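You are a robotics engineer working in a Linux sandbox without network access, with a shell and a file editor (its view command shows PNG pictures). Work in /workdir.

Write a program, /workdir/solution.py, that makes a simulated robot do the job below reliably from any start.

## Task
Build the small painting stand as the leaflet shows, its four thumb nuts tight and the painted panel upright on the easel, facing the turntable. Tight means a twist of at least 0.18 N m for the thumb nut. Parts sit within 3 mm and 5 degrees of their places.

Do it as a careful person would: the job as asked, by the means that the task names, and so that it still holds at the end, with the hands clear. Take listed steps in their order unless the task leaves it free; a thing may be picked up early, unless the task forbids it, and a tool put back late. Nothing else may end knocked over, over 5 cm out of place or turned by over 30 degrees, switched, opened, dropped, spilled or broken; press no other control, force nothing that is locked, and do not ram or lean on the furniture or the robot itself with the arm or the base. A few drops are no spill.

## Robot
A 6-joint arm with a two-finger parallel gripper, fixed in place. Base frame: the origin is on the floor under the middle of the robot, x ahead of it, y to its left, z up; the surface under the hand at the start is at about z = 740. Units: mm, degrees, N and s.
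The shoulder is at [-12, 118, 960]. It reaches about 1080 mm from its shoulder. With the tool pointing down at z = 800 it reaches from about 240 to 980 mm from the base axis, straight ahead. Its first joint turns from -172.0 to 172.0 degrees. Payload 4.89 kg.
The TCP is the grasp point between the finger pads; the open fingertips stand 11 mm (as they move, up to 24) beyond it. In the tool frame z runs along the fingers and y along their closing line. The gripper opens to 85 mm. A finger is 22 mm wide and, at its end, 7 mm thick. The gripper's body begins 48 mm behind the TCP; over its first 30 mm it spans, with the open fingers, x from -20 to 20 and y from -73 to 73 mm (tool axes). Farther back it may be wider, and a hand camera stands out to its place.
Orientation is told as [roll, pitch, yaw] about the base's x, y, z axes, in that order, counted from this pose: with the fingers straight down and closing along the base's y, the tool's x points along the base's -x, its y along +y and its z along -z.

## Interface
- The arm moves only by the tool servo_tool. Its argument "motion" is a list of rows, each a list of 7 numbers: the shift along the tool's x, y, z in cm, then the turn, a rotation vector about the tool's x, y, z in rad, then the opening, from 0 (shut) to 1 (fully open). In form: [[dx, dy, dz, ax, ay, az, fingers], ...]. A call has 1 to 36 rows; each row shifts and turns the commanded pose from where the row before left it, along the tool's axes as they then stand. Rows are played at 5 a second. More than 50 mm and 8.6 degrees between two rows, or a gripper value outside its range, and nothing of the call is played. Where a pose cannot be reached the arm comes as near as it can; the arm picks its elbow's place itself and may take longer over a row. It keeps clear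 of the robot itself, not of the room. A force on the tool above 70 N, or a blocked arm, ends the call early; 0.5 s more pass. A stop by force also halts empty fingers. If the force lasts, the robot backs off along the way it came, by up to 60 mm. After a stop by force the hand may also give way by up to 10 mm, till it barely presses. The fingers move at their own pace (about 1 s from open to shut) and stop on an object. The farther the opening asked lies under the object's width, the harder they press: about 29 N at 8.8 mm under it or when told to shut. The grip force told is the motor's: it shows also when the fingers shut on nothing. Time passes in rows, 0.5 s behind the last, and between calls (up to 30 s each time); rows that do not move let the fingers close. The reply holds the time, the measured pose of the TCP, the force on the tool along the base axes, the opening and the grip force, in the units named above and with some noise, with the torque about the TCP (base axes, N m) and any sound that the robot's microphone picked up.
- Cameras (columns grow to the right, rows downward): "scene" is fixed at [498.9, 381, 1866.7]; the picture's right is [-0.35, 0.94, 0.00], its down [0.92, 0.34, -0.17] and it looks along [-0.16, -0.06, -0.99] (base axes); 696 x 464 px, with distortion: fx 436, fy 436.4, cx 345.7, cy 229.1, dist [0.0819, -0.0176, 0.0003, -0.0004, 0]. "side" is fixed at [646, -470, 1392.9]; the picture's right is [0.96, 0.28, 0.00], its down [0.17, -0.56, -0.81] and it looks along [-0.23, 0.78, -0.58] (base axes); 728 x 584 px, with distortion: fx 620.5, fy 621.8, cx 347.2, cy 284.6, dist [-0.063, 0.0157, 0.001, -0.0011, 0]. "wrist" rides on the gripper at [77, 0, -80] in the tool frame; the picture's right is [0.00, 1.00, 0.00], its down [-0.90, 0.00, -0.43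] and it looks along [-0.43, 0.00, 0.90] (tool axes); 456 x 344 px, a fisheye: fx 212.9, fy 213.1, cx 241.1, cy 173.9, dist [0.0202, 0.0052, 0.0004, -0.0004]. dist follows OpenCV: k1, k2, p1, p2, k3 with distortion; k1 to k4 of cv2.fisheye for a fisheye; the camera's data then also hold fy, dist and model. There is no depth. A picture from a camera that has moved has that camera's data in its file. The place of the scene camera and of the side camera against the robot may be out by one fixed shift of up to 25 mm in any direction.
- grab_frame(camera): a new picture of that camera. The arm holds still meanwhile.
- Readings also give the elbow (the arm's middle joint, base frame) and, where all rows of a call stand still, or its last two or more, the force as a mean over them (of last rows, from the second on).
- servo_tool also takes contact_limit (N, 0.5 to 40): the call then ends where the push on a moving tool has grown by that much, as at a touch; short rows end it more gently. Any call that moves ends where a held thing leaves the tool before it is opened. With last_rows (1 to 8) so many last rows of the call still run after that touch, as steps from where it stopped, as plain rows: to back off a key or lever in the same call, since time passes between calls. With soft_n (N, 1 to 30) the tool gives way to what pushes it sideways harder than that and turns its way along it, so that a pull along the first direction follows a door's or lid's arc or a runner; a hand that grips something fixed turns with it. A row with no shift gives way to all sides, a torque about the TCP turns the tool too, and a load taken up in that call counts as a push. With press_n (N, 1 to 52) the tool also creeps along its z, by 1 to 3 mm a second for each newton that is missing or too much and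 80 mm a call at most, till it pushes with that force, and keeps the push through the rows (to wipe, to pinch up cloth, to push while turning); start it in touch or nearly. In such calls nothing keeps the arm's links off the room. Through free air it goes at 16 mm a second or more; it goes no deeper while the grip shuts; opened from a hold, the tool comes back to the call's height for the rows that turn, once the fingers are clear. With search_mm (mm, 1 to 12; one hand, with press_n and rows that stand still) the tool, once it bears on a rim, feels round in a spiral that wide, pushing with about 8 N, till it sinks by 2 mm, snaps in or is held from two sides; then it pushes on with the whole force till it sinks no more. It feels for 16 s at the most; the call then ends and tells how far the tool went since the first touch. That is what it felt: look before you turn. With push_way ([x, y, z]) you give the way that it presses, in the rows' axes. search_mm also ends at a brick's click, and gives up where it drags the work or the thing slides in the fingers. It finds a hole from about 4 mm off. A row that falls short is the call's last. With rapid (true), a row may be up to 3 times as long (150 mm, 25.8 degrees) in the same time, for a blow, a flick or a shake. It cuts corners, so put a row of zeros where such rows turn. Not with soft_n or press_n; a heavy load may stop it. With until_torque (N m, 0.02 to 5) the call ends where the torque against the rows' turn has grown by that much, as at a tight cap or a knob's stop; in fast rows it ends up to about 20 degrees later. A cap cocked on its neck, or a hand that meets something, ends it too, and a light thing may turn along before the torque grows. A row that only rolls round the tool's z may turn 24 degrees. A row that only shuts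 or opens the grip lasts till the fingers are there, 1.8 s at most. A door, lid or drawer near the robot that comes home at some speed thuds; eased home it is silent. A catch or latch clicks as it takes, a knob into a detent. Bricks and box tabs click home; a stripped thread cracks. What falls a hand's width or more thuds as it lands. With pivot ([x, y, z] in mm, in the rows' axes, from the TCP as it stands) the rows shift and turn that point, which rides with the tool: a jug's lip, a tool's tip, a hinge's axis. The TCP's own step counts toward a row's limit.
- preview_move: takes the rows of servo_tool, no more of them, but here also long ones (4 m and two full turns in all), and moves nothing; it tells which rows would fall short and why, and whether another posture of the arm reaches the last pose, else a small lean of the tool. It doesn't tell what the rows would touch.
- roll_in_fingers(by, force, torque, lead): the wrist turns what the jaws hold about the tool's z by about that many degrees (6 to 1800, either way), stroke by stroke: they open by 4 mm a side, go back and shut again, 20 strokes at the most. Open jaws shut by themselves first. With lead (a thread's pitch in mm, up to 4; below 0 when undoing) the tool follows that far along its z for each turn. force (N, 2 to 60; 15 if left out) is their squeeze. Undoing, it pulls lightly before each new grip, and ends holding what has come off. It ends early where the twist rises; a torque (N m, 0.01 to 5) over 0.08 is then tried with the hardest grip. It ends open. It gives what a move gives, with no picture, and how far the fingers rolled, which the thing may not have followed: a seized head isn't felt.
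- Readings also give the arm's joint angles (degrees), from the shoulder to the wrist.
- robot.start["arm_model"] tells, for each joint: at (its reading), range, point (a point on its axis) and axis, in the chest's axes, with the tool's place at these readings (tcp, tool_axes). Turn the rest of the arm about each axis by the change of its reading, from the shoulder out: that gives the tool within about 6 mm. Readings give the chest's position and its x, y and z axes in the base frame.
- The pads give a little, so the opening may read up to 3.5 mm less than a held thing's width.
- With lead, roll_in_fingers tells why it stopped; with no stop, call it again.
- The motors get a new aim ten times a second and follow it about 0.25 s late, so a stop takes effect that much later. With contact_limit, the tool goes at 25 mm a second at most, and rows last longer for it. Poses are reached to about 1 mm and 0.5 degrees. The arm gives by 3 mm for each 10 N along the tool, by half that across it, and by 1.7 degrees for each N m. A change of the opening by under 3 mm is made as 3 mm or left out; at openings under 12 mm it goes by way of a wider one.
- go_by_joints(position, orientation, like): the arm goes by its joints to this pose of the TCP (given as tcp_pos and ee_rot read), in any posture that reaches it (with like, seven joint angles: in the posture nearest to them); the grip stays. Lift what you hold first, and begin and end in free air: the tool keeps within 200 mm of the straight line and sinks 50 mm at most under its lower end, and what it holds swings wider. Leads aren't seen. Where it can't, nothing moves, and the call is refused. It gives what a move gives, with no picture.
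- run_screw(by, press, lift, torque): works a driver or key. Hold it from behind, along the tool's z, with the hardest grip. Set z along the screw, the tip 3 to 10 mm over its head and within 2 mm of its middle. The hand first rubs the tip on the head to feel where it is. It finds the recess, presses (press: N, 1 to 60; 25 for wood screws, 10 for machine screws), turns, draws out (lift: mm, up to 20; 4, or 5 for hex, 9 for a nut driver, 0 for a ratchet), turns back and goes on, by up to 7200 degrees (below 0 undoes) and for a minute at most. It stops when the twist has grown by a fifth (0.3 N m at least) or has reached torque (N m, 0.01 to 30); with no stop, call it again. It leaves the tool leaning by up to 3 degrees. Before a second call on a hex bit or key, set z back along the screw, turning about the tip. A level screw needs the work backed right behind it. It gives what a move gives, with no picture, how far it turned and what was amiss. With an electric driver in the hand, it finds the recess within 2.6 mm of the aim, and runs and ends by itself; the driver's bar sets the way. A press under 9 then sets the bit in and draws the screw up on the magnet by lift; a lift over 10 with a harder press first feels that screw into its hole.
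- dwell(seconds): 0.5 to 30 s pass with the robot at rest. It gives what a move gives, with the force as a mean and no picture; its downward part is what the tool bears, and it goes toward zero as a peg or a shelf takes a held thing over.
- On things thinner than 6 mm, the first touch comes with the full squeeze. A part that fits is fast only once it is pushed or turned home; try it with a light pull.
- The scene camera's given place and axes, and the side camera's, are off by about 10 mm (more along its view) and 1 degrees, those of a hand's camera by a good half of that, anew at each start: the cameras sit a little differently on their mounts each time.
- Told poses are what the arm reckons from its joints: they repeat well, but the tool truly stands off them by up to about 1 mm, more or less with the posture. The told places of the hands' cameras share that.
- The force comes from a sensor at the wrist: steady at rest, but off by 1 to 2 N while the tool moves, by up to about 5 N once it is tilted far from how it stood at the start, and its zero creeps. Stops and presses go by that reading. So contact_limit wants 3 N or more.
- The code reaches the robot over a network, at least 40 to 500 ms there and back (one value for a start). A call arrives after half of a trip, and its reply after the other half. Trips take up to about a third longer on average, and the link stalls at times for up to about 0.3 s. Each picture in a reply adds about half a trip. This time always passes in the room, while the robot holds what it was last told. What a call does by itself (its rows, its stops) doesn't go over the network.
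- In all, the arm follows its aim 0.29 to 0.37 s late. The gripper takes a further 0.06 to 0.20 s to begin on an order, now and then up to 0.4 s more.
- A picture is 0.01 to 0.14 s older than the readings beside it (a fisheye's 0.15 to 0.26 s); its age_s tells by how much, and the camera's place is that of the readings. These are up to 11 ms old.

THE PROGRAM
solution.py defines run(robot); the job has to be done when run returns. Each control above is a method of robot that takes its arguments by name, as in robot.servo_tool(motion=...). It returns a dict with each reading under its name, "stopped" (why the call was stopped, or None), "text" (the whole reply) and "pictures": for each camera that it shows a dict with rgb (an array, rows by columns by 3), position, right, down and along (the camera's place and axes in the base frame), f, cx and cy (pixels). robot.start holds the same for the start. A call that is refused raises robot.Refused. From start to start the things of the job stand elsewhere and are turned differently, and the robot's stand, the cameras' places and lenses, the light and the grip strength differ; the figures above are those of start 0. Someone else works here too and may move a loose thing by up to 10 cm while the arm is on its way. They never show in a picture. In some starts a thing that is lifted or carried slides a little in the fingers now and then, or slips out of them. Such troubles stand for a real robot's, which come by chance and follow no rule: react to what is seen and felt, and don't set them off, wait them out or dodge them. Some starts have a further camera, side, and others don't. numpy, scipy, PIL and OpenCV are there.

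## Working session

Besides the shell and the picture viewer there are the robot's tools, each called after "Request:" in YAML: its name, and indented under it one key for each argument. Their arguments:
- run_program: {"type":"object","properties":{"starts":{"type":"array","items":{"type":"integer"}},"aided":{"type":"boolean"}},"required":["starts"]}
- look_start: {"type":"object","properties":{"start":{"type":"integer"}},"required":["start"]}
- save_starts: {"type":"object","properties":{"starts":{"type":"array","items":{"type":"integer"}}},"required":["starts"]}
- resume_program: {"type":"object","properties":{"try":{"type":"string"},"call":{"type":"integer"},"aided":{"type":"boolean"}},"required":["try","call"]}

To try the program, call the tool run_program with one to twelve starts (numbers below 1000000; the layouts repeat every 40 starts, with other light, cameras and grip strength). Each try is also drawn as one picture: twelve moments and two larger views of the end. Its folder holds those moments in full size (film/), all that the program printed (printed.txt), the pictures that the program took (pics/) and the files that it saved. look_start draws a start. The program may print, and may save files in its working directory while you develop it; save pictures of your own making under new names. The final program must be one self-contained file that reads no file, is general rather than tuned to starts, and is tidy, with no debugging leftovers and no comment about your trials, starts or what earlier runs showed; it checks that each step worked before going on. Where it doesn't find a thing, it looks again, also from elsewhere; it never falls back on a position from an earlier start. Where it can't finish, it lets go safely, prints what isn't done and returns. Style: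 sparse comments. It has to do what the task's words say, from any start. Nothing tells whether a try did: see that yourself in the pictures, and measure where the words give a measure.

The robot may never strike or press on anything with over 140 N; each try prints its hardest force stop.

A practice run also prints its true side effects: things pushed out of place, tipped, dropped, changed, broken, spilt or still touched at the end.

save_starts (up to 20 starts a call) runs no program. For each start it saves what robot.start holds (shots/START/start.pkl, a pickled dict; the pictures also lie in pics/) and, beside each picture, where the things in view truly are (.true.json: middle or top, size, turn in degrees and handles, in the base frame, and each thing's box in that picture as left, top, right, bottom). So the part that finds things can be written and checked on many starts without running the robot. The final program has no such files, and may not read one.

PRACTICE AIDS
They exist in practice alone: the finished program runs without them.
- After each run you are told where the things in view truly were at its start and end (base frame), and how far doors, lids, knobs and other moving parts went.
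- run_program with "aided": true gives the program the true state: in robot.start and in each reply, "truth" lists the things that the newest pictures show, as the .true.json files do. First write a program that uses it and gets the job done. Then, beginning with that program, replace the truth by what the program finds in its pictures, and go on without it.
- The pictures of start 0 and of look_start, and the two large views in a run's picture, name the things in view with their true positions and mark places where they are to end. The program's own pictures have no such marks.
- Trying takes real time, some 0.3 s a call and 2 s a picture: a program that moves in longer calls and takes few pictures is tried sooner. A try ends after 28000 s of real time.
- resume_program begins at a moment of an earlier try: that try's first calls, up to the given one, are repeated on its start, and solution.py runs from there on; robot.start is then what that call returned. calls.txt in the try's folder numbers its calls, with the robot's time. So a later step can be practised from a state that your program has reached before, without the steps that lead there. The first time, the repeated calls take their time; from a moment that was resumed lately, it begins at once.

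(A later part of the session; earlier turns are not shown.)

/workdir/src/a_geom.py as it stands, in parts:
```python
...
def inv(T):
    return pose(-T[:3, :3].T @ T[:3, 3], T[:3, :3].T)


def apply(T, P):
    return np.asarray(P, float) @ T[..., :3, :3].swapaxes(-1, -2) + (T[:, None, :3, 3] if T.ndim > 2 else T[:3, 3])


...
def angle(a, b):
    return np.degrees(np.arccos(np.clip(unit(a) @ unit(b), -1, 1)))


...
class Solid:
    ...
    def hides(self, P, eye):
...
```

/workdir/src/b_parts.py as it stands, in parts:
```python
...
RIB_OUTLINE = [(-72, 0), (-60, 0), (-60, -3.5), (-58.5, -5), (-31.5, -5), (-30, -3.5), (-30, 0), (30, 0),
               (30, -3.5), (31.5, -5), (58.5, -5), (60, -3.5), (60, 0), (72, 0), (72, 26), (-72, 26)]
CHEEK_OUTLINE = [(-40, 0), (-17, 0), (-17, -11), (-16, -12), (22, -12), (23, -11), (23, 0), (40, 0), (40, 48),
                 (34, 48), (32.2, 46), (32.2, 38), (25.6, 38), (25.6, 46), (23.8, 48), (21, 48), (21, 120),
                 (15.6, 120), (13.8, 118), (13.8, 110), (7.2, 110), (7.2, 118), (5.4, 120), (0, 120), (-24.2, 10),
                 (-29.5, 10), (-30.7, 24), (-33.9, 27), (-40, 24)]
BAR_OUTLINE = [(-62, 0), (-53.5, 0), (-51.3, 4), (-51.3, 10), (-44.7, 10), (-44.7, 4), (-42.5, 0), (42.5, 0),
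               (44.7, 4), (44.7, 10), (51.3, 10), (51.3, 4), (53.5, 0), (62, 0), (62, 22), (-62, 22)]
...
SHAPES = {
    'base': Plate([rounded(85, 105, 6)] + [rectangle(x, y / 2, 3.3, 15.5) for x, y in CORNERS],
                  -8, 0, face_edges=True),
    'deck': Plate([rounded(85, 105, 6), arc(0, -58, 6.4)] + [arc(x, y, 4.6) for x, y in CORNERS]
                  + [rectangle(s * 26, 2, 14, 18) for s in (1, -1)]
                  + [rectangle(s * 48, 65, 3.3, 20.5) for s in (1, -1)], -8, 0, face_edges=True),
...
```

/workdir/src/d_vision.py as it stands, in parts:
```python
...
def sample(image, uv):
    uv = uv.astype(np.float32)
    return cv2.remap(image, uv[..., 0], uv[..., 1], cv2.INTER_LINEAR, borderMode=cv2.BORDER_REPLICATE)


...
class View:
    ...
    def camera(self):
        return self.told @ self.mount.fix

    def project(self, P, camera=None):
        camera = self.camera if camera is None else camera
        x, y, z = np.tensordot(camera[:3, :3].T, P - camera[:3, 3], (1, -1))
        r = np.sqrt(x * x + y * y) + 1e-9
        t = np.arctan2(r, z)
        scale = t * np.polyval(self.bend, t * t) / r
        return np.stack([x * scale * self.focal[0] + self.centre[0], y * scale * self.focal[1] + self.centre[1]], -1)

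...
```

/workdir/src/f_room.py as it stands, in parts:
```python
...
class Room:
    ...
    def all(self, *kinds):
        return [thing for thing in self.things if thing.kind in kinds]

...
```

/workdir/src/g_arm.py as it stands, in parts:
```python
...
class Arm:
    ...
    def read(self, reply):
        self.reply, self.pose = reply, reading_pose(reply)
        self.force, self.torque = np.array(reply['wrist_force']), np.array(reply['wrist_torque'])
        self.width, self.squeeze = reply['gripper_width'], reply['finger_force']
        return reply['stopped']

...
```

```bash
cd /workdir && cat src/i_grips.py src/j_steps.py; cat tmp/t25.py tmp/dev.py tmp/holds.py tmp/pics.py lg.sh
```

```text
# ---------------------------------------------------------------- choosing a grip

Grip = collections.namedtuple('Grip', 'pose width cost')
Seat = collections.namedtuple('Seat', 'pose depth')
Plan = collections.namedtuple('Plan', 'cost grip pick pick_opening seat place place_opening')

# A point between the pads, the closing line, the width there, how far the fingertips may pass the point
# (None for a plate that lies flat and is taken by its edges) and a cost.
HOLDS = {
    'rib': [((0, y, 16), X, 6, 6, abs(y) / 20) for y in (0, -15, 15, -30, 30, -45, 45, -58, 58)]
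    + [((0, y, 13), Z, 26, None, 3) for y in (0, -18, 18, -68, 68)],
    'cheek': [((0, 9, 100), X, 6, 6, 0), ((0, 7, 85), X, 6, 6, 0.2), ((0, 5, 66), X, 6, 6, 1),
              ((0, 4.5, 62), unit(Y - 0.108 * Z), 33, None, 3)],
    'bar': [((x, 0, 14), Y, 6, 6, abs(x) / 20) for x in (0, -15, 15, -30, 30, -42, 42, -52, 52)]
    + [((x, 0, 11), Z, 22, None, 3 + abs(x) / 50) for x in (0, -30, 30, -60, 60)],
    'panel': [((x, 0, 160), Y, 4, 10, abs(x) / 20) for x in (0, -25, 25)],
    'deck': [((0, 2, -4), X, 24, 8, 0)],
    'ring': [((-0.5, 0, -3), X, 31, 2.2, 0)],
    'nut': [((0, 0, 10), X, 26, 5.5, 0)],
    'cup': [((0, 0, 40), X, 50, 8, 0)],
    'dish': [((0, 0, 13), X, 51.4, 4, 0)],
    'turntable': [((0, 0, 14), X, 54, 3.5, 0)],
}
BACK_OFF, STAND_RADIUS = 60, 175


@functools.cache
def grips(kind):
    found, shape = [], SHAPES[kind]
    for point, closing, width, depth, cost in HOLDS[kind]:
        across, tip = unit(np.cross(closing, Y if abs(closing[0]) > 0.9 else X)), tip_reach(width)
        pad = np.array([(x, width / 2 - 1, tip - z) for x in range(-9, 10, 2) for z in np.arange(0.5, 30)])
        ways = [closing] if shape.round else [closing, -closing]
        shorts = (0,) if depth is None else (0, 2.5, 5) if depth > 2.5 else (0, 1.5)
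        for degrees, y, short in itertools.product(range(0, 360, 10), ways, shorts):
            z = turn(closing, degrees) @ across
            T = pose(point + ((depth or 0) - short - tip) * z, np.c_[np.cross(y, z), y, z])
            if depth is None:
                down = shape.axes[2] * np.sign(shape.axes[2] @ z)
                T = shifted(T, down * (shape.half - 1 - (apply(T, hand_skin(width)) @ down).max()))
            area = 2 * min((shape.distance(apply(T, pad * (1, side, 1))) < 0).sum() for side in (1, -1))
            free = area > 24 and shape.distance(apply(T, hand_skin(width + 8))).min() > 1
            if free and (kind not in ('deck', 'ring') or z[2] < -0.999):
                found.append(Grip(T, width, cost + 0.6 * short + 3 * ramp(area, 90, 24)))
    return found


def twins(kind, T):
    """The poses that leave the part looking the same."""
    if SHAPES[kind].round:
        if T[2, 2] < 0.999:
            T = T @ pose(R=turn(Z, heading(T[2, :2]) - 90))
        return [T @ pose(R=turn(Z, spin)) for spin in range(0, 360, 15)]
    return [T, T @ HALF_TURN] if kind in ('rib', 'bar') else [T]


def upward(T):
    """The way that a part leaves its place."""
    return T[:3, 2] if T[2, 2] > 0.95 else Z


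def backed(T, distance=BACK_OFF):
    return T @ pose((0, 0, -distance))


class Access:
    """The ways that the hand can get at a part in any of the given seats."""

    def __init__(self, arm, room, thing, seats, lean_limit=72, lean_cost=0.05):
        self.arm, self.grips, self.check = arm, grips(thing.kind), functools.cache(self.check)
        self.obstacles = Obstacles(room.solids(thing), room.table)
        self.options = [(seat, U) for seat in seats for U in twins(thing.kind, seat.pose)]
        tools = np.array([U for _, U in self.options]) @ np.array([grip.pose for grip in self.grips])[:, None]
        lean = np.degrees(np.arccos(np.clip(-tools[..., 2, 2], -1, 1)))
        roll = np.degrees(np.arctan2(tools[..., 1, 0], tools[..., 0, 0])
                          - np.arctan2(tools[..., 1, 3], tools[..., 0, 3]))
        lowest = np.array([(T[:, 2, :3] @ hand_skin(grip.width + 8)[::3].T).min(1) + T[:, 2, 3]
                           for T, grip in zip(tools, self.grips)])
        self.costs = np.where((lean < lean_limit) & (lowest > room.table + 0.5),
                              lean * lean_cost + np.abs(wrap(roll - 180)) / 400, np.inf)
        for bad in thing.bad_grips:
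            alike = np.abs((tools[..., :3, 1:3] * bad[:3, 1:3]).sum(-2)).min(-1) > 0.92
            self.costs += 3 * alike * (np.linalg.norm(tools[..., :3, 3] - bad[:3, 3], axis=-1) < 12)

    def check(self, g, n):
        """The cost of a tight fit and the opening to come in with."""
        grip, U = self.grips[g], self.options[n][1]
        T, found = U @ grip.pose, (np.inf, None)
        if self.obstacles.gap(apply(T, hand_skin(grip.width + 8)[::23]), 1) < 0.5:
            return found
        others = [backed(T), shifted(T, 35 * upward(U)), backed(T, 25)]
        if not all(self.arm.clearance(V, np.zeros((1, 3)), self.obstacles, 2) > -9 for V in others[:2] + [T]):
            return found
        for extra, play in ((0, 14), (1, 8)):
            opening = min(grip.width + play, FULL_OPEN)
            skin = hand_skin(opening)
            gap = self.arm.clearance(T, skin, self.obstacles, 6)
            if gap > 0.5:
                gap = min(gap, self.obstacles.gap(apply(T, hand_skin(grip.width)), 6),
                          *(self.arm.clearance(V, skin, self.obstacles, 8) - 1 for V in others))
            if gap > 0.5:
                found = min(found, (extra + 2.5 * ramp(gap, 5, 0.5), opening))
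            if gap > 3.5 or gap < -3:
                break
        return found

    def best(self, g):
        """For grip number g: the cost, the opening and the number of the option."""
        found = (np.inf, None, None)
        for n in np.argsort(self.costs[g])[:40]:
            if self.costs[g, n] >= found[0] - 0.3:
                break
            cost, opening = self.check(g, n)
            if cost + self.costs[g, n] < found[0]:
                found = (cost + self.costs[g, n], opening, n)
        return found

    def rule_out(self, seat):
        self.costs[:, [other is seat for other, _ in self.options]] = np.inf


def plan_transfer(source, target):
    """The cheapest way to take a part from where it lies to one of the target's seats, or None."""
    floor = source.costs.min(1) + target.costs.min(1) + [grip.cost for grip in source.grips]
    plan = None
    for g in np.argsort(floor):
        if floor[g] >= (plan.cost - 0.3 if plan else np.inf):
            break
        pick_cost, pick_opening, m = source.best(g)
        if pick_opening:
            place_cost, place_opening, n = target.best(g)
            cost = source.grips[g].cost + pick_cost + place_cost
            if place_opening and (not plan or cost < plan.cost):
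                plan = Plan(cost, source.grips[g], source.options[m][1], pick_opening, *target.options[n],
                            place_opening)
    return plan


def stations(room, thing):
    """Places to set a part down for a new grip, as lists of seats, the more upright ones first."""
    kind, shape, obstacles = thing.kind, thing.shape, Obstacles(room.solids(thing))
    rack, stand, spots = room.all('rack')[0].pose, room.all('base')[0].middle, []
    for x, y, space in sorted(room.spots, key=lambda s: abs(np.hypot(*s[:2]) - 600) / 4 - min(s[2], 110)):
        if len(spots) < 4 and all(np.hypot(x - a, y - b) > 90 for a, b in spots):
            gap = obstacles.gap(np.array([(x, y, room.table + 8)]), 200)
            if min(space, gap - 10, np.hypot(x - stand[0], y - stand[1]) - STAND_RADIUS) > shape.radius:
                spots.append((x, y))

    def on_table(R, yaws):
        return [Seat(resting(kind, turn(Z, yaw) @ R, x, y, room.table), 0) for x, y in spots for yaw in yaws]

    def in_rack(places, depth):
        parts = Obstacles(room.solids(thing, *room.all('rack')))
        return [Seat(rack @ T, depth) for T in places if parts.gap(apply(rack @ T, shape.P)) > 5]

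    if shape.round:
        return [on_table(UPRIGHT, [0]), on_table(ON_SIDE, range(0, 360, 30))]
    own_places = [T for other, T in RACK_PLACES if other == kind]
    as_it_lies = on_table(thing.pose[:3, :3], range(0, 360, 30))
    if kind in ('cheek', 'panel'):
        return [in_rack(own_places, 13), as_it_lies]
    if kind in ('bar', 'rib'):
        lying = UPRIGHT if kind == 'bar' else turn(Z, 90)
        on_end = [resting(kind, turn(Y, a) @ lying, x, *BAR_SLOTS[0][1:3, 3]) for x in (0, -30, 30) for a in (90, -90)]
        return [in_rack(own_places or BAR_SLOTS[:1], 7), on_table(UPRIGHT, range(0, 180, 30)), in_rack(on_end, 7),
                as_it_lies]
    return [as_it_lies]


def plan_move(arm, room, thing, seat):
    """The first move of a chain that ends in the seat; on the way the part may be set down for a new grip."""
    ladder = [[seat]] + [seats for seats in stations(room, thing) if seats]

    @functools.cache
    def target(rung):
        if rung:
            return Access(arm, room, thing, ladder[rung])
        return Access(arm, room, thing, ladder[0], 3 if thing.kind == 'nut' else 24, 0.15)

    def first_move(start, rungs):
        source = Access(arm, room, thing, [start])
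        for rung, _ in itertools.product(range(rungs), range(12)):
            plan = plan_transfer(source, target(rung))
            if plan and (rung == 0 or first_move(plan.seat, rung)):
                return plan
            if plan:
                target(rung).rule_out(plan.seat)
        return None

    return first_move(Seat(thing.pose, 0), len(ladder))


def plan_aside(arm, room, thing):
    source = Access(arm, room, thing, [Seat(thing.pose, 0)])
    plans = (plan_transfer(source, Access(arm, room, thing, seats)) for seats in stations(room, thing) if seats)
    return next(filter(None, plans), None)


# ---------------------------------------------------------------- the leaflet's steps

Step = collections.namedtuple('Step', 'kind support seat depth')
STEPS = ([Step('rib', 'base', pose((x, 0, 0)), 5) for x in (70, -70)]
         + [Step('deck', 'base', pose((0, 0, DECK_TOP)), 27), Step('ring', 'base', pose((70, 0, RING_TOP)), 19)]
         + [Step('nut', 'base', pose((x, y, z + THREAD)), STUD - THREAD) for x, y, z in NUT_SEATS]
         + [Step('cheek', 'deck', pose((x, CHEEK_Y, 0)), 12) for x in (48, -48)]
         + [Step('bar', 'deck', pose((0, CHEEK_Y + y, z)), 20) for y, z in ((28.9, 28), (10.5, 100))]
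         + [Step('cup', 'ring', pose((46, -40, -26)), 26), Step('dish', 'ring', pose((40, 40, -6)), 6),
            Step('turntable', 'deck', pose((0, -58, -8)), 8),
            Step('panel', 'deck', pose((0, 35.8, 10.4), turn(X, -EASEL_LEAN)), 18)])
exec(open('/workdir/tmp/dev.py').read())
import re
def p6(s):
    v=[float(x) for x in s.split()]; return pose(v[:3],Rotation.from_euler('xyz',v[3:],degrees=True).as_matrix())
def cases(run,kinds):
    d,m,pics=load_run(run,1); kind=None; out=[]
    L=open(f'/workdir/runs/{run}/log.txt').read().split('\n')
    for i,l in enumerate(L):
        w=l.split()
        if len(w)<3: continue
        if w[2]=='STEP': kind=w[4]
        if w[2]=='aside': kind=w[3]
        if w[2]=='pick': grip=p6(re.findall(r'\[([^\[]*?)\]$',l)[0]); n=0
        if w[2]=='hold' and w[3]!='again' and kind in kinds:
            down=next((x.split()[4] for x in L[i:i+8] if ' down ' in x),'-')
            out.append((run[4:],int(w[0]),kind,n,View(pics[int(w[0])],m,6),inv(grip),down)); n+=1
    return out
C=[c for s in (0,1,3,7,27,15,22) for c in cases(f'023_start{s}',sys.argv[1:] or ('cheek',))]
if __name__=='__main__':
  ims=[]
  for run,c,kind,n,v,hold,down in C[:24]:
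    T=v.tool@hold; loop=np.array({'cheek':CHEEK_OUTLINE,'rib':RIB_OUTLINE,'bar':BAR_OUTLINE}[kind],float)
    P=np.c_[loop,np.zeros(len(loop))]@SHAPES[kind].axes
    eye=apply(inv(T),v.camera[:3,3]); P=P[~SHAPES[kind].hides(P,eye*np.abs(1-np.abs(SHAPES[kind].axes[2])))]
    uv=v.project(apply(T,P)); k=4; u0=int(uv[:,0].mean())-18; v0=110
    im=cv2.resize(v.rgb[v0:v0+170,u0:u0+36,::-1],None,fx=k,fy=k,interpolation=cv2.INTER_CUBIC)
    for u in uv: q=(u-(u0,v0)+.5)*k-.5; cv2.line(im,(int(q[0])-34,int(round(q[1]))),(int(q[0])-24,int(round(q[1]))),(0,0,255),1)
    cv2.putText(im,f'{run[5:]}:{c} {down}',(2,670),0,.55,(0,255,255),1); ims.append(im)
  sheet(ims,10)
import pickle,glob,sys,os,json
src=''.join(open(f).read() for f in sorted(glob.glob('/workdir/src/[a-y]_*.py')))
exec(compile(src,'lib','exec'),globals())
np.set_printoptions(suppress=True,precision=2,linewidth=170)
def P6_(T):
    e=Rotation.from_matrix(T[:3,:3]).as_euler('xyz',degrees=True); return np.r_[T[:3,3],e].round(2)
def draw(view,items,k=3,crop=None,raw=False):
    im=cv2.resize(view.rgb[:,:,::-1],None,fx=k,fy=k,interpolation=cv2.INTER_CUBIC)
    pts=[]
    for kind,T in items:
        m=view.match(kind,T,1.5,[(SHAPES[a],b) for a,b in items if b is not T])
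        if not len(m.P): continue
        uv=view.project(apply(T,m.P)); pts.append(uv)
        for u,w,o in zip(uv,m.weight,m.off):
            if not raw: cv2.circle(im,tuple(np.round(((u+.5)*k-.5)*16).astype(int).tolist()),14,(0,200,0) if w>0.2 and abs(o)<.8 else (0,0,255),-1,cv2.LINE_AA,4)
    if crop and pts:
        c=(np.vstack(pts).min(0)+np.vstack(pts).max(0))/2*k
        im=cv2.getRectSubPix(im,crop,(float(c[0]),float(c[1])))
    return im
def sheet(ims,cols,name='/workdir/tmp/a.png'):
    ims=list(ims)
    while len(ims)%cols: ims.append(ims[0]*0)
    cv2.imwrite(name,np.vstack([np.hstack(ims[i:i+cols]) for i in range(0,len(ims),cols)]))
def load_survey(i):
    s=pickle.load(open(f'/workdir/shots/{i}/start.pkl','rb'))
    pics,base=pickle.load(open(f'/workdir/runs/015_start{i}/survey.pkl','rb'))
    m=Mount(); m.offsets=[np.zeros(3)]; views=[View(p,m,85) for p in pics]
    if os.path.exists(f'/workdir/tmp/room{i}.pkl'):
        items,table,m.fix=pickle.load(open(f'/workdir/tmp/room{i}.pkl','rb')); m.doubt=2
    else: items=None
    return s,views,base,items
def load_run(run,ck=0,src=None):
    d=pickle.load(open(f'/workdir/runs/{src or run}/ck{ck}.pkl','rb')); m=Mount(); m.offsets,m.fix,m.doubt,m.gain=d['mount']
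    calls=[int(l.split()[0]) for l in open(f'/workdir/runs/{run}/calls.txt') if 'grab_frame' in l]
    fs=sorted(f for f in glob.glob(f'/workdir/runs/{run}/pics/*_wrist.json') if '000_' not in f); pics={}
    for c,f in zip(calls,fs):
        p=json.load(open(f)); p['rgb']=cv2.imread(f[:-4]+'png')[:,:,::-1].copy(); pics[c]=p
    return d,m,pics
def room_of(d):
    r=Room(d['table']); r.spots=d['spots']
    for k,T,s in d['things']: r.add(k,T).seat=STEPS[s[0]] if s else None
    return r
import sys,re,glob
for f in sorted(glob.glob(f'/workdir/runs/{sys.argv[1]}_start*/log.txt')):
    out=[];kind=''
    for l in open(f):
        w=l.split()
        if w[2]=='STEP': kind=w[4]
        if w[2]=='TROUBLE' or w[2]=='SOUND': out.append(f"{w[0]}:{kind}:{' '.join(w[3:])[:45]}".replace("Trouble","").replace("'",""))
        if w[2]=='hold' and w[3]!='again' and kind!='cheek':
            ds=re.findall(r'd\[(.*?)\] e([\d.]+)',l); d=[float(x) for x in ds[1][0].split()]
            if max(abs(d[0]),abs(d[2]),abs(d[4]))>1.6 or float(ds[0][1])<0.6: out.append(f"{w[0]}:{kind} e{ds[0][1]}/{ds[1][1]} x{d[0]} z{d[2]} sw{d[4]}")
        if w[2]=='down' and abs(float(w[4]))>1.5: out.append(f"{w[0]}:{kind} short {w[4]}")
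    print(f.split('/')[-2],' | '.join(o for o in out if 'jams' not in o and 'clear way' not in o)[:int(sys.argv[2]) if len(sys.argv)>2 else 1500])
import sys,glob,cv2,numpy as np
run=sys.argv[1]; want=[int(a) for a in sys.argv[2:]]
calls=[int(l.split()[0]) for l in open(f'/workdir/runs/{run}/calls.txt') if 'grab_frame' in l]
fs=sorted(f for f in glob.glob(f'/workdir/runs/{run}/pics/*_wrist.png') if '000_' not in f)
m=dict(zip(calls,fs)); ims=[]
for c in want:
    c=min(m,key=lambda k:abs(k-c)); im=cv2.imread(m[c]); cv2.putText(im,str(c),(4,16),0,.6,(0,255,255),2); ims.append(im)
cols=min(3,len(ims)) if len(ims)!=4 else 2
while len(ims)%cols: ims.append(ims[0]*0)
cv2.imwrite('/workdir/tmp/a.png',np.vstack([np.hstack(ims[i:i+cols]) for i in range(0,len(ims),cols)]))
#!/bin/sh
# ./lg.sh run [pattern] [width]
grep -v -E "^ *[0-9]+ +[0-9]+ (board|ring|rack|rib|cheek|panel|turntable|cup|dish|bar|nut|pic) " /workdir/runs/$1/log.txt | grep -E "${2:-.}" | sed 's/-0\. /0 /g; s/\. / /g; s/\[ /[/g; s/ \]/]/g; s/^ *//; s/the commanded pose is now the measured one//; s/the tool went since the first touch//; s/ it sank and bears again, or is held from two sides/sank/' | cut -c1-${3:-260}
```

View /workdir/runs/023_start27/film.png

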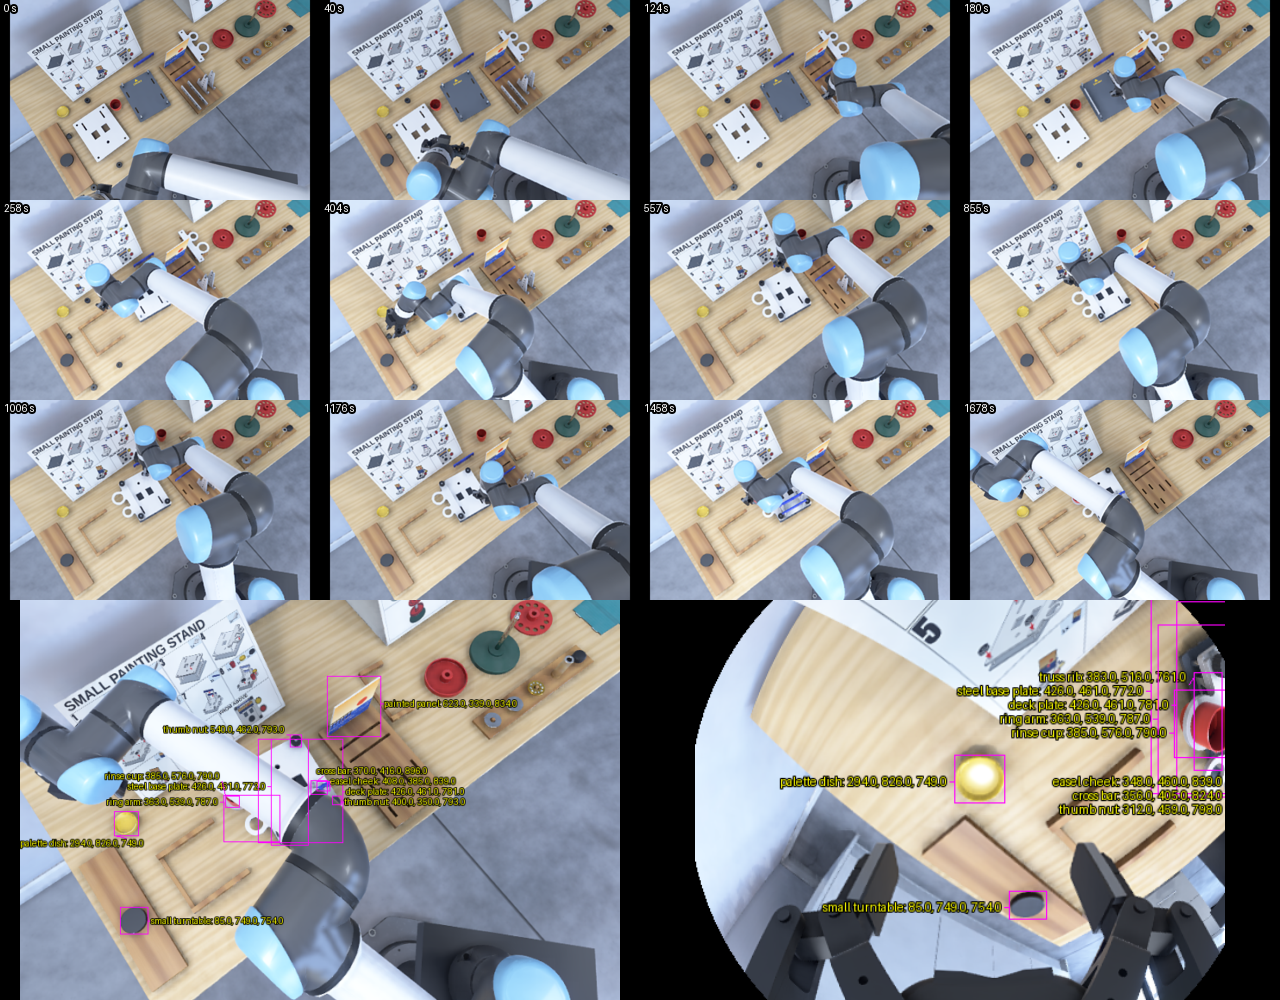

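```bash
cd /workdir && python3 tmp/holds.py 023; ./lg.sh 023_start27 "." 200 | tail -40; ls runs/023_start27
```

```text
023_start0 52:rib short 4.53 | 125:ring short 18.01 | 137:ring:(it does not sit in its place) | 198:nut short 7.03 | 247:nut short 1.81 | 558:cheek short 13.28 | 584:cheek short 6.15 | 596:cheek short 5.77 | 608:cheek short 16.29 | 616:cheek:(it does not go in) | 654:cheek:(it does not sit in its place) | 795:cheek:Lost(it is not to be found)
023_start1 250:nut e0.78/0.96 x-1.0 z1.3 sw2.4
023_start15 77:rib short 2.74 | 102:deck short 7.26 | 114:deck:(it does not sit in its place) | 134:deck short 23.23 | 159:ring short 18.89 | 171:ring:(it does not sit in its place) | 191:ring short 19.06 | 203:ring:(it does not sit in its place) | 219:ring:(the grip missed it) | 266:nut:(it is no longer where it was) | 309:nut short 6.16 | 333:nut e0.89/0.93 x-1.0 z1.8 sw-0.4 | 357:nut short 6.75 | 411:nut short 1.94
023_start22 125:ring short 6.89 | 201:nut short 5.00 | 273:nut e0.93/0.98 x-0.7 z0.9 sw2.1
023_start27 126:ring e0.81/0.56 x0.4 z0.1 sw-3.2 | 200:nut e0.93/0.97 x-0.8 z-0.4 sw2.1 | 246:nut e0.92/0.97 x-0.2 z1.0 sw-1.7 | 270:nut e0.92/0.92 x-0.1 z0.3 sw-2.3 | 551:cheek short 6.81 | 576:cheek short 6.64 | 651:cup e0.91/0.57 x0.1 z0.3 sw-2.9
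023_start3 100:deck e0.16/0.99 x-0.2 z4.8 sw-0.1 | 553:bar:(there is no room to grip the bar) | 616:cup e0.83/0.63 x0.4 z-0.2 sw-2.5
023_start7 221:nut short 1.56 | 480:cheek short 5.96 | 492:cheek short 11.28 | 504:cheek short 10.42 | 512:cheek:(it does not go in) | 516:cheek short 10.40 | 542:cheek short 3.72 | 554:cheek short 2.49 | 566:cheek short 2.47 | 644:bar short -2.72 | 654:bar:(it does not sit in its place) | 678:bar:(the stand is not to be seen) | 682:bar short 1.62 | 708:bar:(the stand is not to be seen) | 738:bar:(the stand is not to be seen) | 767:bar:(the stand is not to be seen)
023_start8 66:rib:(it is no longer where it was) | 67:rib:heard: thud, thud | 68:rib:heard: thud | 73:rib:(there is no room to grip the rib) | 79:rib:(there is no room to grip the rib) | 85:rib:(there is no room to grip the rib) | 91:rib:(there is no room to grip the rib)
627  1405 stand deck <[426.1 462 784 0 0 128.7] d[0.2 0.4 -0.1 0 0 0.1] e0.93 c0.74 s0.84 n326>
628  1407 entry False 23.92 [-0.2 0.4 23.9 -0.1 -0.1 0.1] [0.1 -0.7 1.1]
629  1411 down True -0.28 [-0.5 0.1 -0.3 -0.1 0 0.1] [-0.1 -0.4 2] [0 0 0.]
632  1414 stand deck <[426.1 461.8 783.8 0 0 128.6] d[0.2 0 -0.2 0 0 -0.1] e0.91 c0.71 s0.81 n325>
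632  1414 check <[369.6 416.5 884.2 0.3 0.1 128.8] d[0.3 0 0.2 -0.3 0.2 0.2] e0.92 c0.44 s0.68 n131> [-0.5 0.1 -0.2 -0.1 0 0.1]
633  1416 CK 13 cpu 124.76
633  1416 STEP 13 cup
639  1428 inspect cup <[753.1 426.1 739.2 0 0 0] d[0 0 0 0 0 -0.] e0.78 c0.48 s0.63 n325>
642  1434 pick <[753.1 426.1 739.3 0 0 120] d[0 0 0.1 0 0 0] e0.84 c0.51 s0.67 n155> 0.01 [0 0 53 180 0 90.]
647  1442 grip 49.70 41.00 [0.5 -0.6 1] [0.1 -0.1 -0.2 0 -0.2 -0.1]
651  1449 hold <[384.2 577 804.5 -0.3 0 143.9] d[0 0.1 0 0 -0.1 0] e0.91 c0.31 s0.61 n97> <[385.2 578.4 804.3 -3 -0.3 143.9] d[0.1 -0.1 0.3 -0.3 -2.9 0] e0.57 c0.33 s0.45 n106>
651  1449 hold again <[384.3 577 804.7 -0.4 0.1 143.9] d[0.5 0.1 -4.1 0.1 -6.2 0] e0.91 c0.30 s0.61 n97>
651  1449 stand deck <[426.4 461.9 783.4 0 0 128.6] d[0.3 0 -0.5 0 0 0] e0.94 c0.89 s0.91 n250>
652  1452 entry False 29.87 [0.2 0 29.9 -0.2 0 0.1] [0.4 -0.7 1.1]
653  1457 down True -0.13 [-0.3 0 -0.1 -0.2 0 0.1] [0 -0.1 1.8] [0 0 0.]
656  1460 stand deck <[426.2 461.7 782.9 0 0 128.6] d[0 -0.2 -0.7 0 0 0] e0.93 c0.84 s0.89 n273>
656  1460 check <[384.9 576.8 762.3 -0.8 0.3 128.7] d[0.4 0.2 -1 0.3 -0.8 0] e0.89 c0.54 s0.72 n107> [-0.2 -0.2 0.2 -0.2 0 15.1]
657  1461 CK 14 cpu 128.64
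657  1461 STEP 14 dish
663  1471 inspect dish <[294.2 827.3 765.4 176.9 4.6 -1.3] d[0 -0.8 2.3 0.1 6.3 -0.1] e0.62 c0.48 s0.43 n248>
665  1476 inspect dish <[294.5 828 737.4 6 -5.4 -0.4] d[0.7 0.6 -1.8 4.6 -4.7 0] e0.56 c0.47 s0.42 n356>
667  1486 inspect dish <[293.3 827.3 737.6 0 0 -0.2] d[0 0.3 -0.1 0 0 0] e0.51 c0.42 s0.45 n474>
667  1486 TROUBLE Trouble('there is no clear way')
669  1494 TROUBLE Trouble('there is no clear way')
687  1518 candidate dish <[293.4 829.3 762.3 177.5 1 -0.5] d[2.3 -9.9 3.3 -2.4 1 -0.4] e0.50 c0.65 s0.53 n415>
691  1533 inspect dish <[292.9 826.3 739.1 0 0 0] d[-0.4 -0.4 1 0 0 0] e0.63 c0.38 s0.50 n242>
693  1538 inspect dish <[294.3 827.4 737.3 2.1 -4.7 0] d[0.3 0.2 -0.8 0.1 -3 0] e0.57 c0.47 s0.45 n362>
696  1551 inspect dish <[294.1 827.4 737.6 2.6 -4.5 -0.3] d[0 0 0 0.4 -0.3 0] e0.54 c0.50 s0.46 n484>
696  1551 TROUBLE Trouble('there is no clear way')
714  1577 candidate dish <[293.3 825.1 738.8 2.4 -1.2 0.2] d[4.8 16 -1.2 2.4 -1.2 0.3] e0.55 c0.39 s0.47 n432>
718  1593 inspect dish <[292.8 826.4 739.1 0 0 0.5] d[-0.2 0 0.2 0 0 0] e0.64 c0.39 s0.52 n242>
720  1598 inspect dish <[294.2 826.9 737.6 0 0 0.5] d[0.3 0.1 -0.1 0 0 0] e0.50 c0.49 s0.48 n364>
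724  1611 inspect dish <[293.3 827.1 737.8 0 0 0] d[0 0.2 0.2 0 0 0] e0.50 c0.50 s0.49 n484>
724  1611 TROUBLE Trouble('there is no clear way')
742  1638 candidate dish <[292.9 829.6 762.3 176.7 0.1 0] d[-3 -9.7 3.3 -3.3 0.1 0] e0.50 c0.65 s0.53 n413>
746  1654 inspect dish <[294.2 827.4 737.3 2.8 -4.4 -0.1] d[0.6 0.6 -1.7 1.2 -4.2 0] e0.61 c0.41 s0.44 n240>
748  1658 inspect dish <[294.6 827.4 737 2.3 -4.9 -0.7] d[0 0 0 -0.2 -0.2 0] e0.56 c0.48 s0.43 n363>
751  1671 inspect dish <[294.1 827.4 737.4 2.7 -4.4 -0.5] d[0 0 0 0.4 0.2 0] e0.55 c0.51 s0.46 n484>
751  1671 TROUBLE Trouble('there is no clear way')
753  1678 GIVE UP there is no clear way
calls.txt
ck0.pkl
ck1.pkl
ck10.pkl
ck11.pkl
ck12.pkl
ck13.pkl
ck14.pkl
ck2.pkl
ck3.pkl
ck4.pkl
ck5.pkl
ck6.pkl
ck7.pkl
ck8.pkl
ck9.pkl
film
film.png
log.txt
pics
printed.txt
solution.py
```

```bash
cd /workdir && ./lg.sh 023_start7 "turn|jams|STEP 9" 120 | tail -62; ./lg.sh 023_start27 "turned" 120 | tail -24
```

```text
263   596 turned 0.07 2087.80 False 0.20
293   687 turn 23.20 [-0.1 0 0] [0.1 -0.2 0.5] 26.00
295   690 turned 0.07 1622.90 True 1.49
332   802 turned 0.07 2087.90 False 0.20
369   912 turned 0.07 2088.20 False 0.20
374   926 turn 57.00 [-0.2 0.4 0.3] [-0.6 -0.2 -0.7] 26.00
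376   929 turned 0.07 57.00 True 0.04
381   950 turn 279.50 [-0.2 0.2 0] [-0.5 -0.8 0] 25.20
386   970 turn 255.50 [-0.8 0.1 0.3] [0.2 0 -0.6] 25.50
388   973 turned 0.07 535.00 True 0.01
393   989 turn 67.50 [-0.1 0.1 0.6] [-0.1 -0.3 -0.8] 26.00
395   992 turned 0.07 67.50 True 0.01
400  1004 turn 74.90 [0.8 0.3 0.1] [-0.4 0.3 -0.9] 26.00
402  1007 turned 0.07 74.90 True -0.01
407  1024 turn 41.70 [-0.1 0.2 0.3] [-0.2 -0.4 -1.6] 26.00
409  1026 turned 0.26 41.70 True -0.07
414  1040 turn 20.60 [-0.1 0.5 0.4] [-0.4 -0.2 -1.2] 25.50
416  1043 turned 0.26 20.60 True -0.05
421  1058 turn 37.00 [0 -0.2 0] [0.4 -0.1 -1.8] 25.50
423  1060 turned 0.26 37.00 True -0.09
428  1074 turn 18.20 [0.4 0.3 0] [-0.7 0.4 -2.2] 25.20
430  1077 turned 0.26 18.20 True -0.06
435  1089 turn 10.70 [0.6 0 0.1] [-0.4 0.4 -1.9] 25.50
437  1092 turned 0.26 10.70 True -0.10
442  1102 turn 7.80 [-0.6 0.7 -0.2] [0.9 -1.7 -1.4] 26.00
444  1106 turned 0.26 7.80 True -0.07
449  1115 turn 2.10 [0.9 0.9 0.1] [-1.5 -0.5 -2.6] 25.20
451  1118 turned 0.26 2.10 True -0.10
456  1127 turn 2.20 [-1.5 -0.3 1.3] [1.6 -0.9 -2.5] 26.00
458  1130 turned 0.26 2.20 True -0.07
459  1131 STEP 9 cheek
314   659 turned 0.07 2087.80 False 0.20
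341   713 turned 0.07 884.60 True 3.54
376   784 turned 0.07 1203.50 False 0.20
408   879 turned 0.07 1871.30 True 0.80
445   983 turned 0.07 2087.80 False 0.20
452  1000 turned 0.07 53.20 True 0.05
459  1015 turned 0.07 66.70 True 0.01
466  1038 turned 0.07 279.90 True 0.02
473  1056 turned 0.07 70.50 True 0.00
480  1075 turned 0.26 46.70 True -0.08
487  1091 turned 0.26 17.50 True -0.03
494  1111 turned 0.26 39.90 True -0.09
501  1126 turned 0.26 18.10 True -0.05
508  1137 turned 0.26 2.40 True -0.08
515  1150 turned 0.26 4.70 True -0.05
522  1164 turned 0.26 1.00 True -0.09
529  1175 turned 0.26 1.40 True -0.05
```

```bash
cd /workdir && python3 tmp/t25.py cheek; cat tmp/ed.py
```

```text
def sub(f,a,b):
    f='/workdir/src/'+f
    s=open(f).read(); assert a in s,(f,a[:70]); open(f,'w').write(s.replace(a,b,1))
```

View /workdir/tmp/a.png

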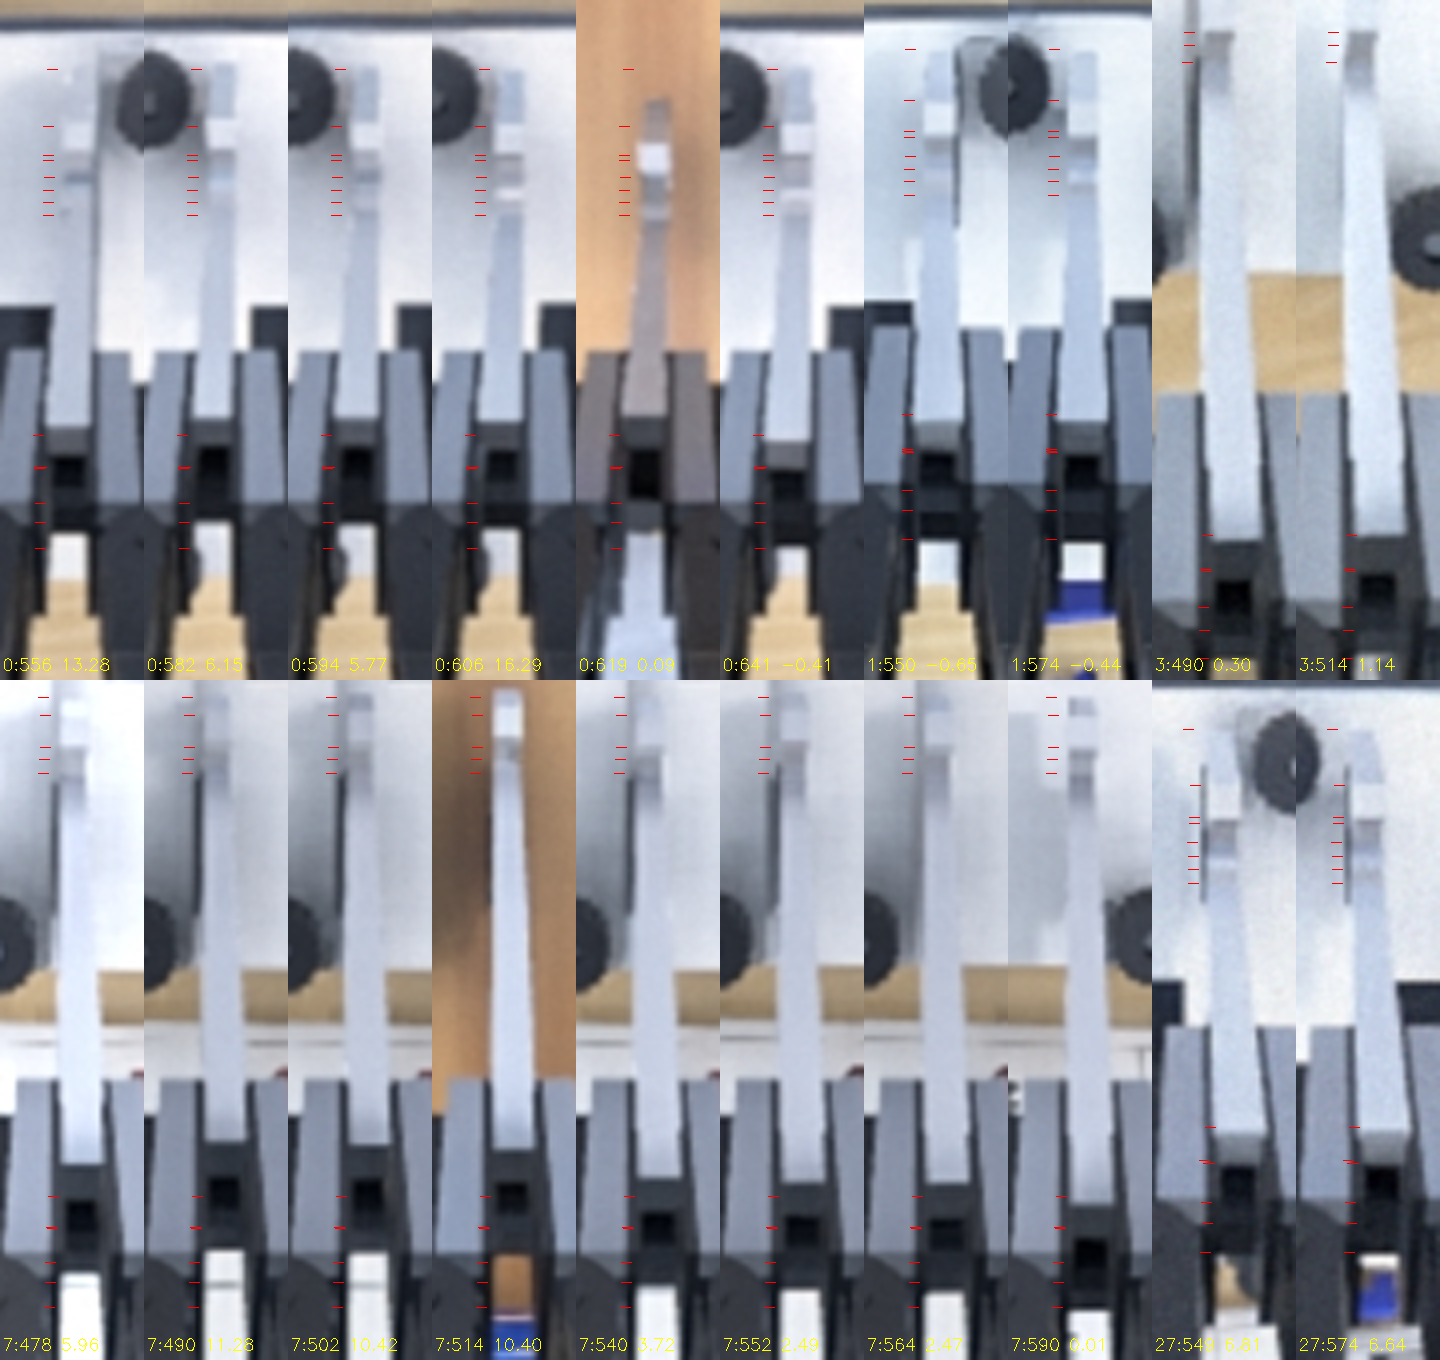

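```bash
cd /workdir && cat > tmp/t26.py <<'EOF'
import sys
sys.argv[1:]=sys.argv[1:] or ['cheek']
__name__='x'
exec(open('/workdir/tmp/t25.py').read())
def corners(kind):
    loop=np.array({'cheek':CHEEK_OUTLINE,'rib':RIB_OUTLINE,'bar':BAR_OUTLINE}[kind],float)
    return np.c_[loop,np.zeros(len(loop))]@SHAPES[kind].axes
def scores(v,kind,T,way,slides):
    shape=SHAPES[kind]; P=corners(kind); eye=apply(inv(T),v.camera[:3,3])
    P=P[~shape.hides(P,eye*(1-np.abs(shape.axes[2])))]
    uv=v.project(apply(T,P)+slides[:,None,None]*way)
    a,b=(sum(sample(v.light,uv+(du,dv)) for du in (-1,0,1))/3 for dv in (-1,1))
    c=np.linalg.norm(a-b,axis=-1)/(np.linalg.norm(a+b,axis=-1)+0.1)
    ok=(uv[...,1]>3).all(0)&(uv[...,1]<340).all(0)
    return c[:,ok]
S=np.arange(-3,14,0.25)
for run,c,kind,n,v,hold,down in C:
    T=v.tool@hold; sc=scores(v,kind,T,-Z,S); out=[]
    for f in (sc.sum(1),np.sqrt(sc).sum(1)):
        pk=[i for i in range(1,len(S)-1) if f[i]>=f[i-1] and f[i]>f[i+1]]; pk.sort(key=lambda i:-f[i])
        out.append(' '.join(f'{S[i]:5.2f}({f[i]:.2f})' for i in pk[:3])+f' med {np.median(f):.2f}')
    print(run,c,kind,'short',down,'lean %.0f'%angle(v.tool[:3,2],-Z),'|',' | '.join(out))
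EOF
python3 tmp/t26.py cheek rib bar
```

```text
start0 50 rib short 4.53 lean 0 | 12.25(0.19)  9.00(0.18)  6.00(0.17) med 0.17 | 12.00(0.61)  9.00(0.59)  1.75(0.59) med 0.56
start0 75 rib short -1.11 lean 0 |  2.50(0.98)  9.00(0.04) 10.75(0.04) med 0.15 |  2.25(1.58) -2.00(0.63)  9.00(0.32) med 0.59
start0 556 cheek short 13.28 lean 0 |  3.00(3.49)  9.50(2.13) med 1.32 |  3.00(6.47)  9.25(4.66) -1.50(3.30) med 3.63
start0 582 cheek short 6.15 lean 0 |  4.75(3.22) 11.25(2.16) -2.75(1.45) med 1.42 |  5.00(6.26) 11.25(4.65) -2.00(3.73) med 3.82
start0 594 cheek short 5.77 lean 0 |  4.75(3.42) 11.50(2.03) -1.25(1.49) med 1.46 |  4.75(6.47) 11.50(4.49) -2.50(4.26) med 4.05
start0 606 cheek short 16.29 lean 0 |  3.75(3.53) 10.25(2.33) -0.75(1.71) med 1.58 |  3.75(6.71) 10.00(4.75) -0.75(4.29) med 4.19
start0 619 cheek short 0.09 lean 0 |  4.25(2.92) 11.75(2.68) -2.25(1.48) med 1.42 |  4.25(5.76) 11.50(5.32) -2.50(3.70) med 3.75
start0 641 cheek short -0.41 lean 0 | -0.25(3.34)  6.00(2.27) 12.50(0.95) med 1.20 | -0.25(6.28)  5.75(5.06)  9.25(3.01) med 3.72
start1 50 rib short -0.22 lean 0 | -0.50(0.30) 13.25(0.09)  8.25(0.09) med 0.08 | -0.50(0.78) 13.25(0.48)  8.25(0.47) med 0.45
start1 74 rib short -0.66 lean 0 |  2.00(1.09) 13.00(0.04)  8.75(0.04) med 0.07 |  1.75(1.66) 13.50(0.32)  8.75(0.31) med 0.42
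start1 550 cheek short -0.65 lean 0 |  0.00(3.67)  6.25(1.46)  7.00(1.44) med 1.14 | -0.25(6.73)  5.75(3.99)  6.25(3.99) med 3.56
start1 574 cheek short -0.44 lean 0 | -0.50(3.76)  6.50(1.99) 12.00(1.16) med 1.15 | -0.75(6.94)  6.25(4.43) 12.00(3.14) med 3.57
start1 598 bar short -0.55 lean 0 |  0.25(1.09) med 0.61 |  0.25(1.76)  4.75(1.13) 11.00(1.09) med 1.08
start1 622 bar short 0.04 lean 0 | -0.75(0.51) med 0.41 | 13.00(1.25) -0.75(1.22)  6.00(0.78) med 0.96
start3 52 rib short -0.45 lean 0 |  9.00(0.48)  6.75(0.47)  5.75(0.46) med 0.46 | -1.75(1.11)  9.25(1.08)  1.50(1.07) med 1.05
start3 76 rib short -0.43 lean 0 | -0.50(0.44) 10.25(0.06)  7.00(0.06) med 0.05 |  0.25(1.04) -1.75(0.91)  7.00(0.42) med 0.38
start3 490 cheek short 0.30 lean 0 |  4.25(2.05) -1.00(1.96) 11.00(1.11) med 0.84 | -1.00(4.11)  4.25(4.03) 11.75(2.66) med 2.61
start3 514 cheek short 1.14 lean 0 |  5.25(2.14)  0.00(2.11) 12.00(1.08) med 0.92 |  0.00(4.42)  5.25(4.34)  9.00(2.89) med 2.75
start3 541 bar short -0.04 lean 0 | -1.75(0.78) -1.25(0.78)  3.75(0.47) med 0.40 | -1.75(1.41)  3.75(0.91)  8.00(0.90) med 0.88
start3 571 bar short -1.27 lean 30 | -0.25(1.05)  5.75(0.12) med 0.12 | -0.25(1.45)  5.75(0.42) 10.75(0.18) med 0.42
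start3 592 bar short -0.35 lean 0 |  0.50(0.57) med 0.30 |  0.50(1.27)  5.25(0.83) med 0.87
start7 51 rib short -1.00 lean 0 |  6.25(0.12)  6.75(0.12)  5.75(0.11) med 0.17 |  9.25(0.56) 10.00(0.55)  5.75(0.55) med 0.59
start7 75 rib short -1.09 lean 0 | -0.25(0.40) 12.50(0.05)  6.50(0.03) med 0.05 | -0.25(1.03) -2.50(0.61) 12.50(0.38) med 0.37
start7 478 cheek short 5.96 lean 0 |  5.75(2.14) 12.25(2.08) -1.25(1.66) med 1.16 |  5.75(4.16) 12.25(3.72) -1.25(3.64) med 2.85
start7 490 cheek short 11.28 lean 0 | 10.50(2.13)  3.25(1.66)  6.00(1.31) med 0.94 | 10.50(4.27)  3.25(3.74)  4.75(3.10) med 2.72
start7 502 cheek short 10.42 lean 0 |  9.75(2.35)  2.50(1.55)  5.25(1.54) med 1.08 |  9.75(4.63)  2.75(3.70)  5.25(3.53) med 2.94
start7 514 cheek short 10.40 lean 0 |  9.50(2.36)  2.00(1.35)  2.50(1.34) med 1.09 |  9.50(4.67)  2.50(3.51) 11.50(3.32) med 3.08
start7 540 cheek short 3.72 lean 0 |  3.50(2.26)  9.75(1.84) -0.75(1.09) med 1.00 |  3.25(4.22)  9.75(3.46) -2.50(3.18) med 2.63
start7 552 cheek short 2.49 lean 0 |  2.50(2.09)  8.75(2.02) -1.25(1.06) med 0.86 |  2.50(4.19)  8.75(4.04) 12.50(2.76) med 2.68
start7 564 cheek short 2.47 lean 0 |  2.50(2.24)  8.50(1.89) -1.50(1.06) med 0.86 |  2.25(4.39)  8.00(3.64) -0.50(2.48) med 2.49
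start7 590 cheek short 0.01 lean 0 | -1.00(2.37)  4.00(1.93) 11.00(0.99) med 0.94 | -1.25(4.82)  4.00(4.07)  8.00(2.67) med 2.67
start7 614 bar short -0.31 lean 0 |  1.00(0.70)  5.50(0.17) med 0.15 |  1.00(1.34)  8.00(0.55)  5.50(0.51) med 0.53
start7 642 bar short -2.72 lean 0 |  0.25(0.70)  6.00(0.42)  5.50(0.42) med 0.41 |  0.25(1.44)  4.75(1.02)  7.00(1.01) med 1.00
start7 672 bar short - lean 0 |  1.25(0.47)  5.75(0.28) med 0.22 |  1.50(1.11)  6.00(0.83) med 0.76
start7 680 bar short 1.62 lean 0 |  3.25(0.57)  6.50(0.35)  5.75(0.35) med 0.27 |  3.25(1.17)  8.00(0.86) med 0.83
start7 702 bar short - lean 0 | -0.50(0.68)  6.00(0.43) med 0.29 | -0.50(1.42)  6.00(0.89) med 0.82
start7 710 bar short -0.48 lean 0 | -0.50(0.60)  8.00(0.12) med 0.14 | -0.50(1.32)  8.00(0.56) med 0.61
start7 732 bar short - lean 0 | -0.50(0.72)  6.25(0.39) med 0.27 | -0.50(1.44)  6.25(0.84) med 0.78
start7 740 bar short -0.13 lean 0 | -0.50(0.65)  7.00(0.12) 10.00(0.11) med 0.12 | -0.50(1.37)  7.00(0.57) 10.00(0.54) med 0.55
start7 761 bar short - lean 0 |  2.25(0.69) med 0.20 |  2.25(1.41) -2.50(0.83)  7.25(0.61) med 0.76
start7 770 bar short -0.07 lean 0 |  2.25(0.80) -2.75(0.11) med 0.14 |  2.25(1.51) -2.75(0.55) med 0.59
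start27 53 rib short 0.14 lean 0 | 11.75(0.61) 13.25(0.61) 12.50(0.60) med 0.52 | 11.75(1.25) 13.25(1.21)  5.75(1.12) med 1.07
start27 77 rib short -0.71 lean 0 | -0.50(1.15) 13.25(0.07) 11.50(0.06) med 0.06 | -0.50(1.62) 13.50(0.45)  8.00(0.41) med 0.39
start27 549 cheek short 6.81 lean 0 | -0.50(3.35)  5.75(1.70) 11.00(1.16) med 1.14 | -0.50(6.36)  5.75(4.37)  3.00(3.50) med 3.51
start27 574 cheek short 6.64 lean 0 | -0.50(3.62)  6.25(1.74) 11.00(1.03) med 1.19 | -0.25(6.50)  6.25(4.35) 11.50(2.95) med 3.63
start27 603 bar short -0.85 lean 0 | 13.50(0.56) 13.00(0.55) 10.00(0.54) med 0.46 | 13.50(1.12) -0.25(1.10)  7.75(1.07) med 0.98
start27 627 bar short -0.28 lean 0 |  0.25(0.56) med 0.32 |  0.25(1.24) 12.25(1.04)  4.75(0.69) med 0.92
start15 51 rib short -0.57 lean 0 | -1.00(0.13) -2.75(0.08)  1.75(0.03) med 0.03 | -1.00(0.54) -2.75(0.46)  1.75(0.31) med 0.28
start15 75 rib short 2.74 lean 0 |  0.25(0.34) 11.50(0.07) -1.75(0.03) med 0.03 |  0.25(0.58) 11.50(0.27) -1.75(0.18) med 0.19
start22 52 rib short -1.24 lean 0 |  8.00(0.31) -0.75(0.22)  0.25(0.22) med 0.26 | 11.00(0.97)  9.00(0.87)  8.00(0.86) med 0.73
start22 75 rib short -1.08 lean 0 | -2.25(0.78)  9.25(0.04)  7.50(0.04) med 0.08 | -2.00(1.30) -0.25(1.27)  3.00(0.70) med 0.45
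start22 123 bar short 6.89 lean 0 |  1.75(0.49)  5.00(0.32) med 0.43 | 12.50(1.19) 13.25(1.18)  9.75(1.14) med 1.02
start22 150 bar short -0.50 lean 0 |  7.50(0.10) 10.25(0.07) -1.75(0.07) med 0.04 | -1.75(0.37)  7.50(0.37) 10.25(0.30) med 0.26
```

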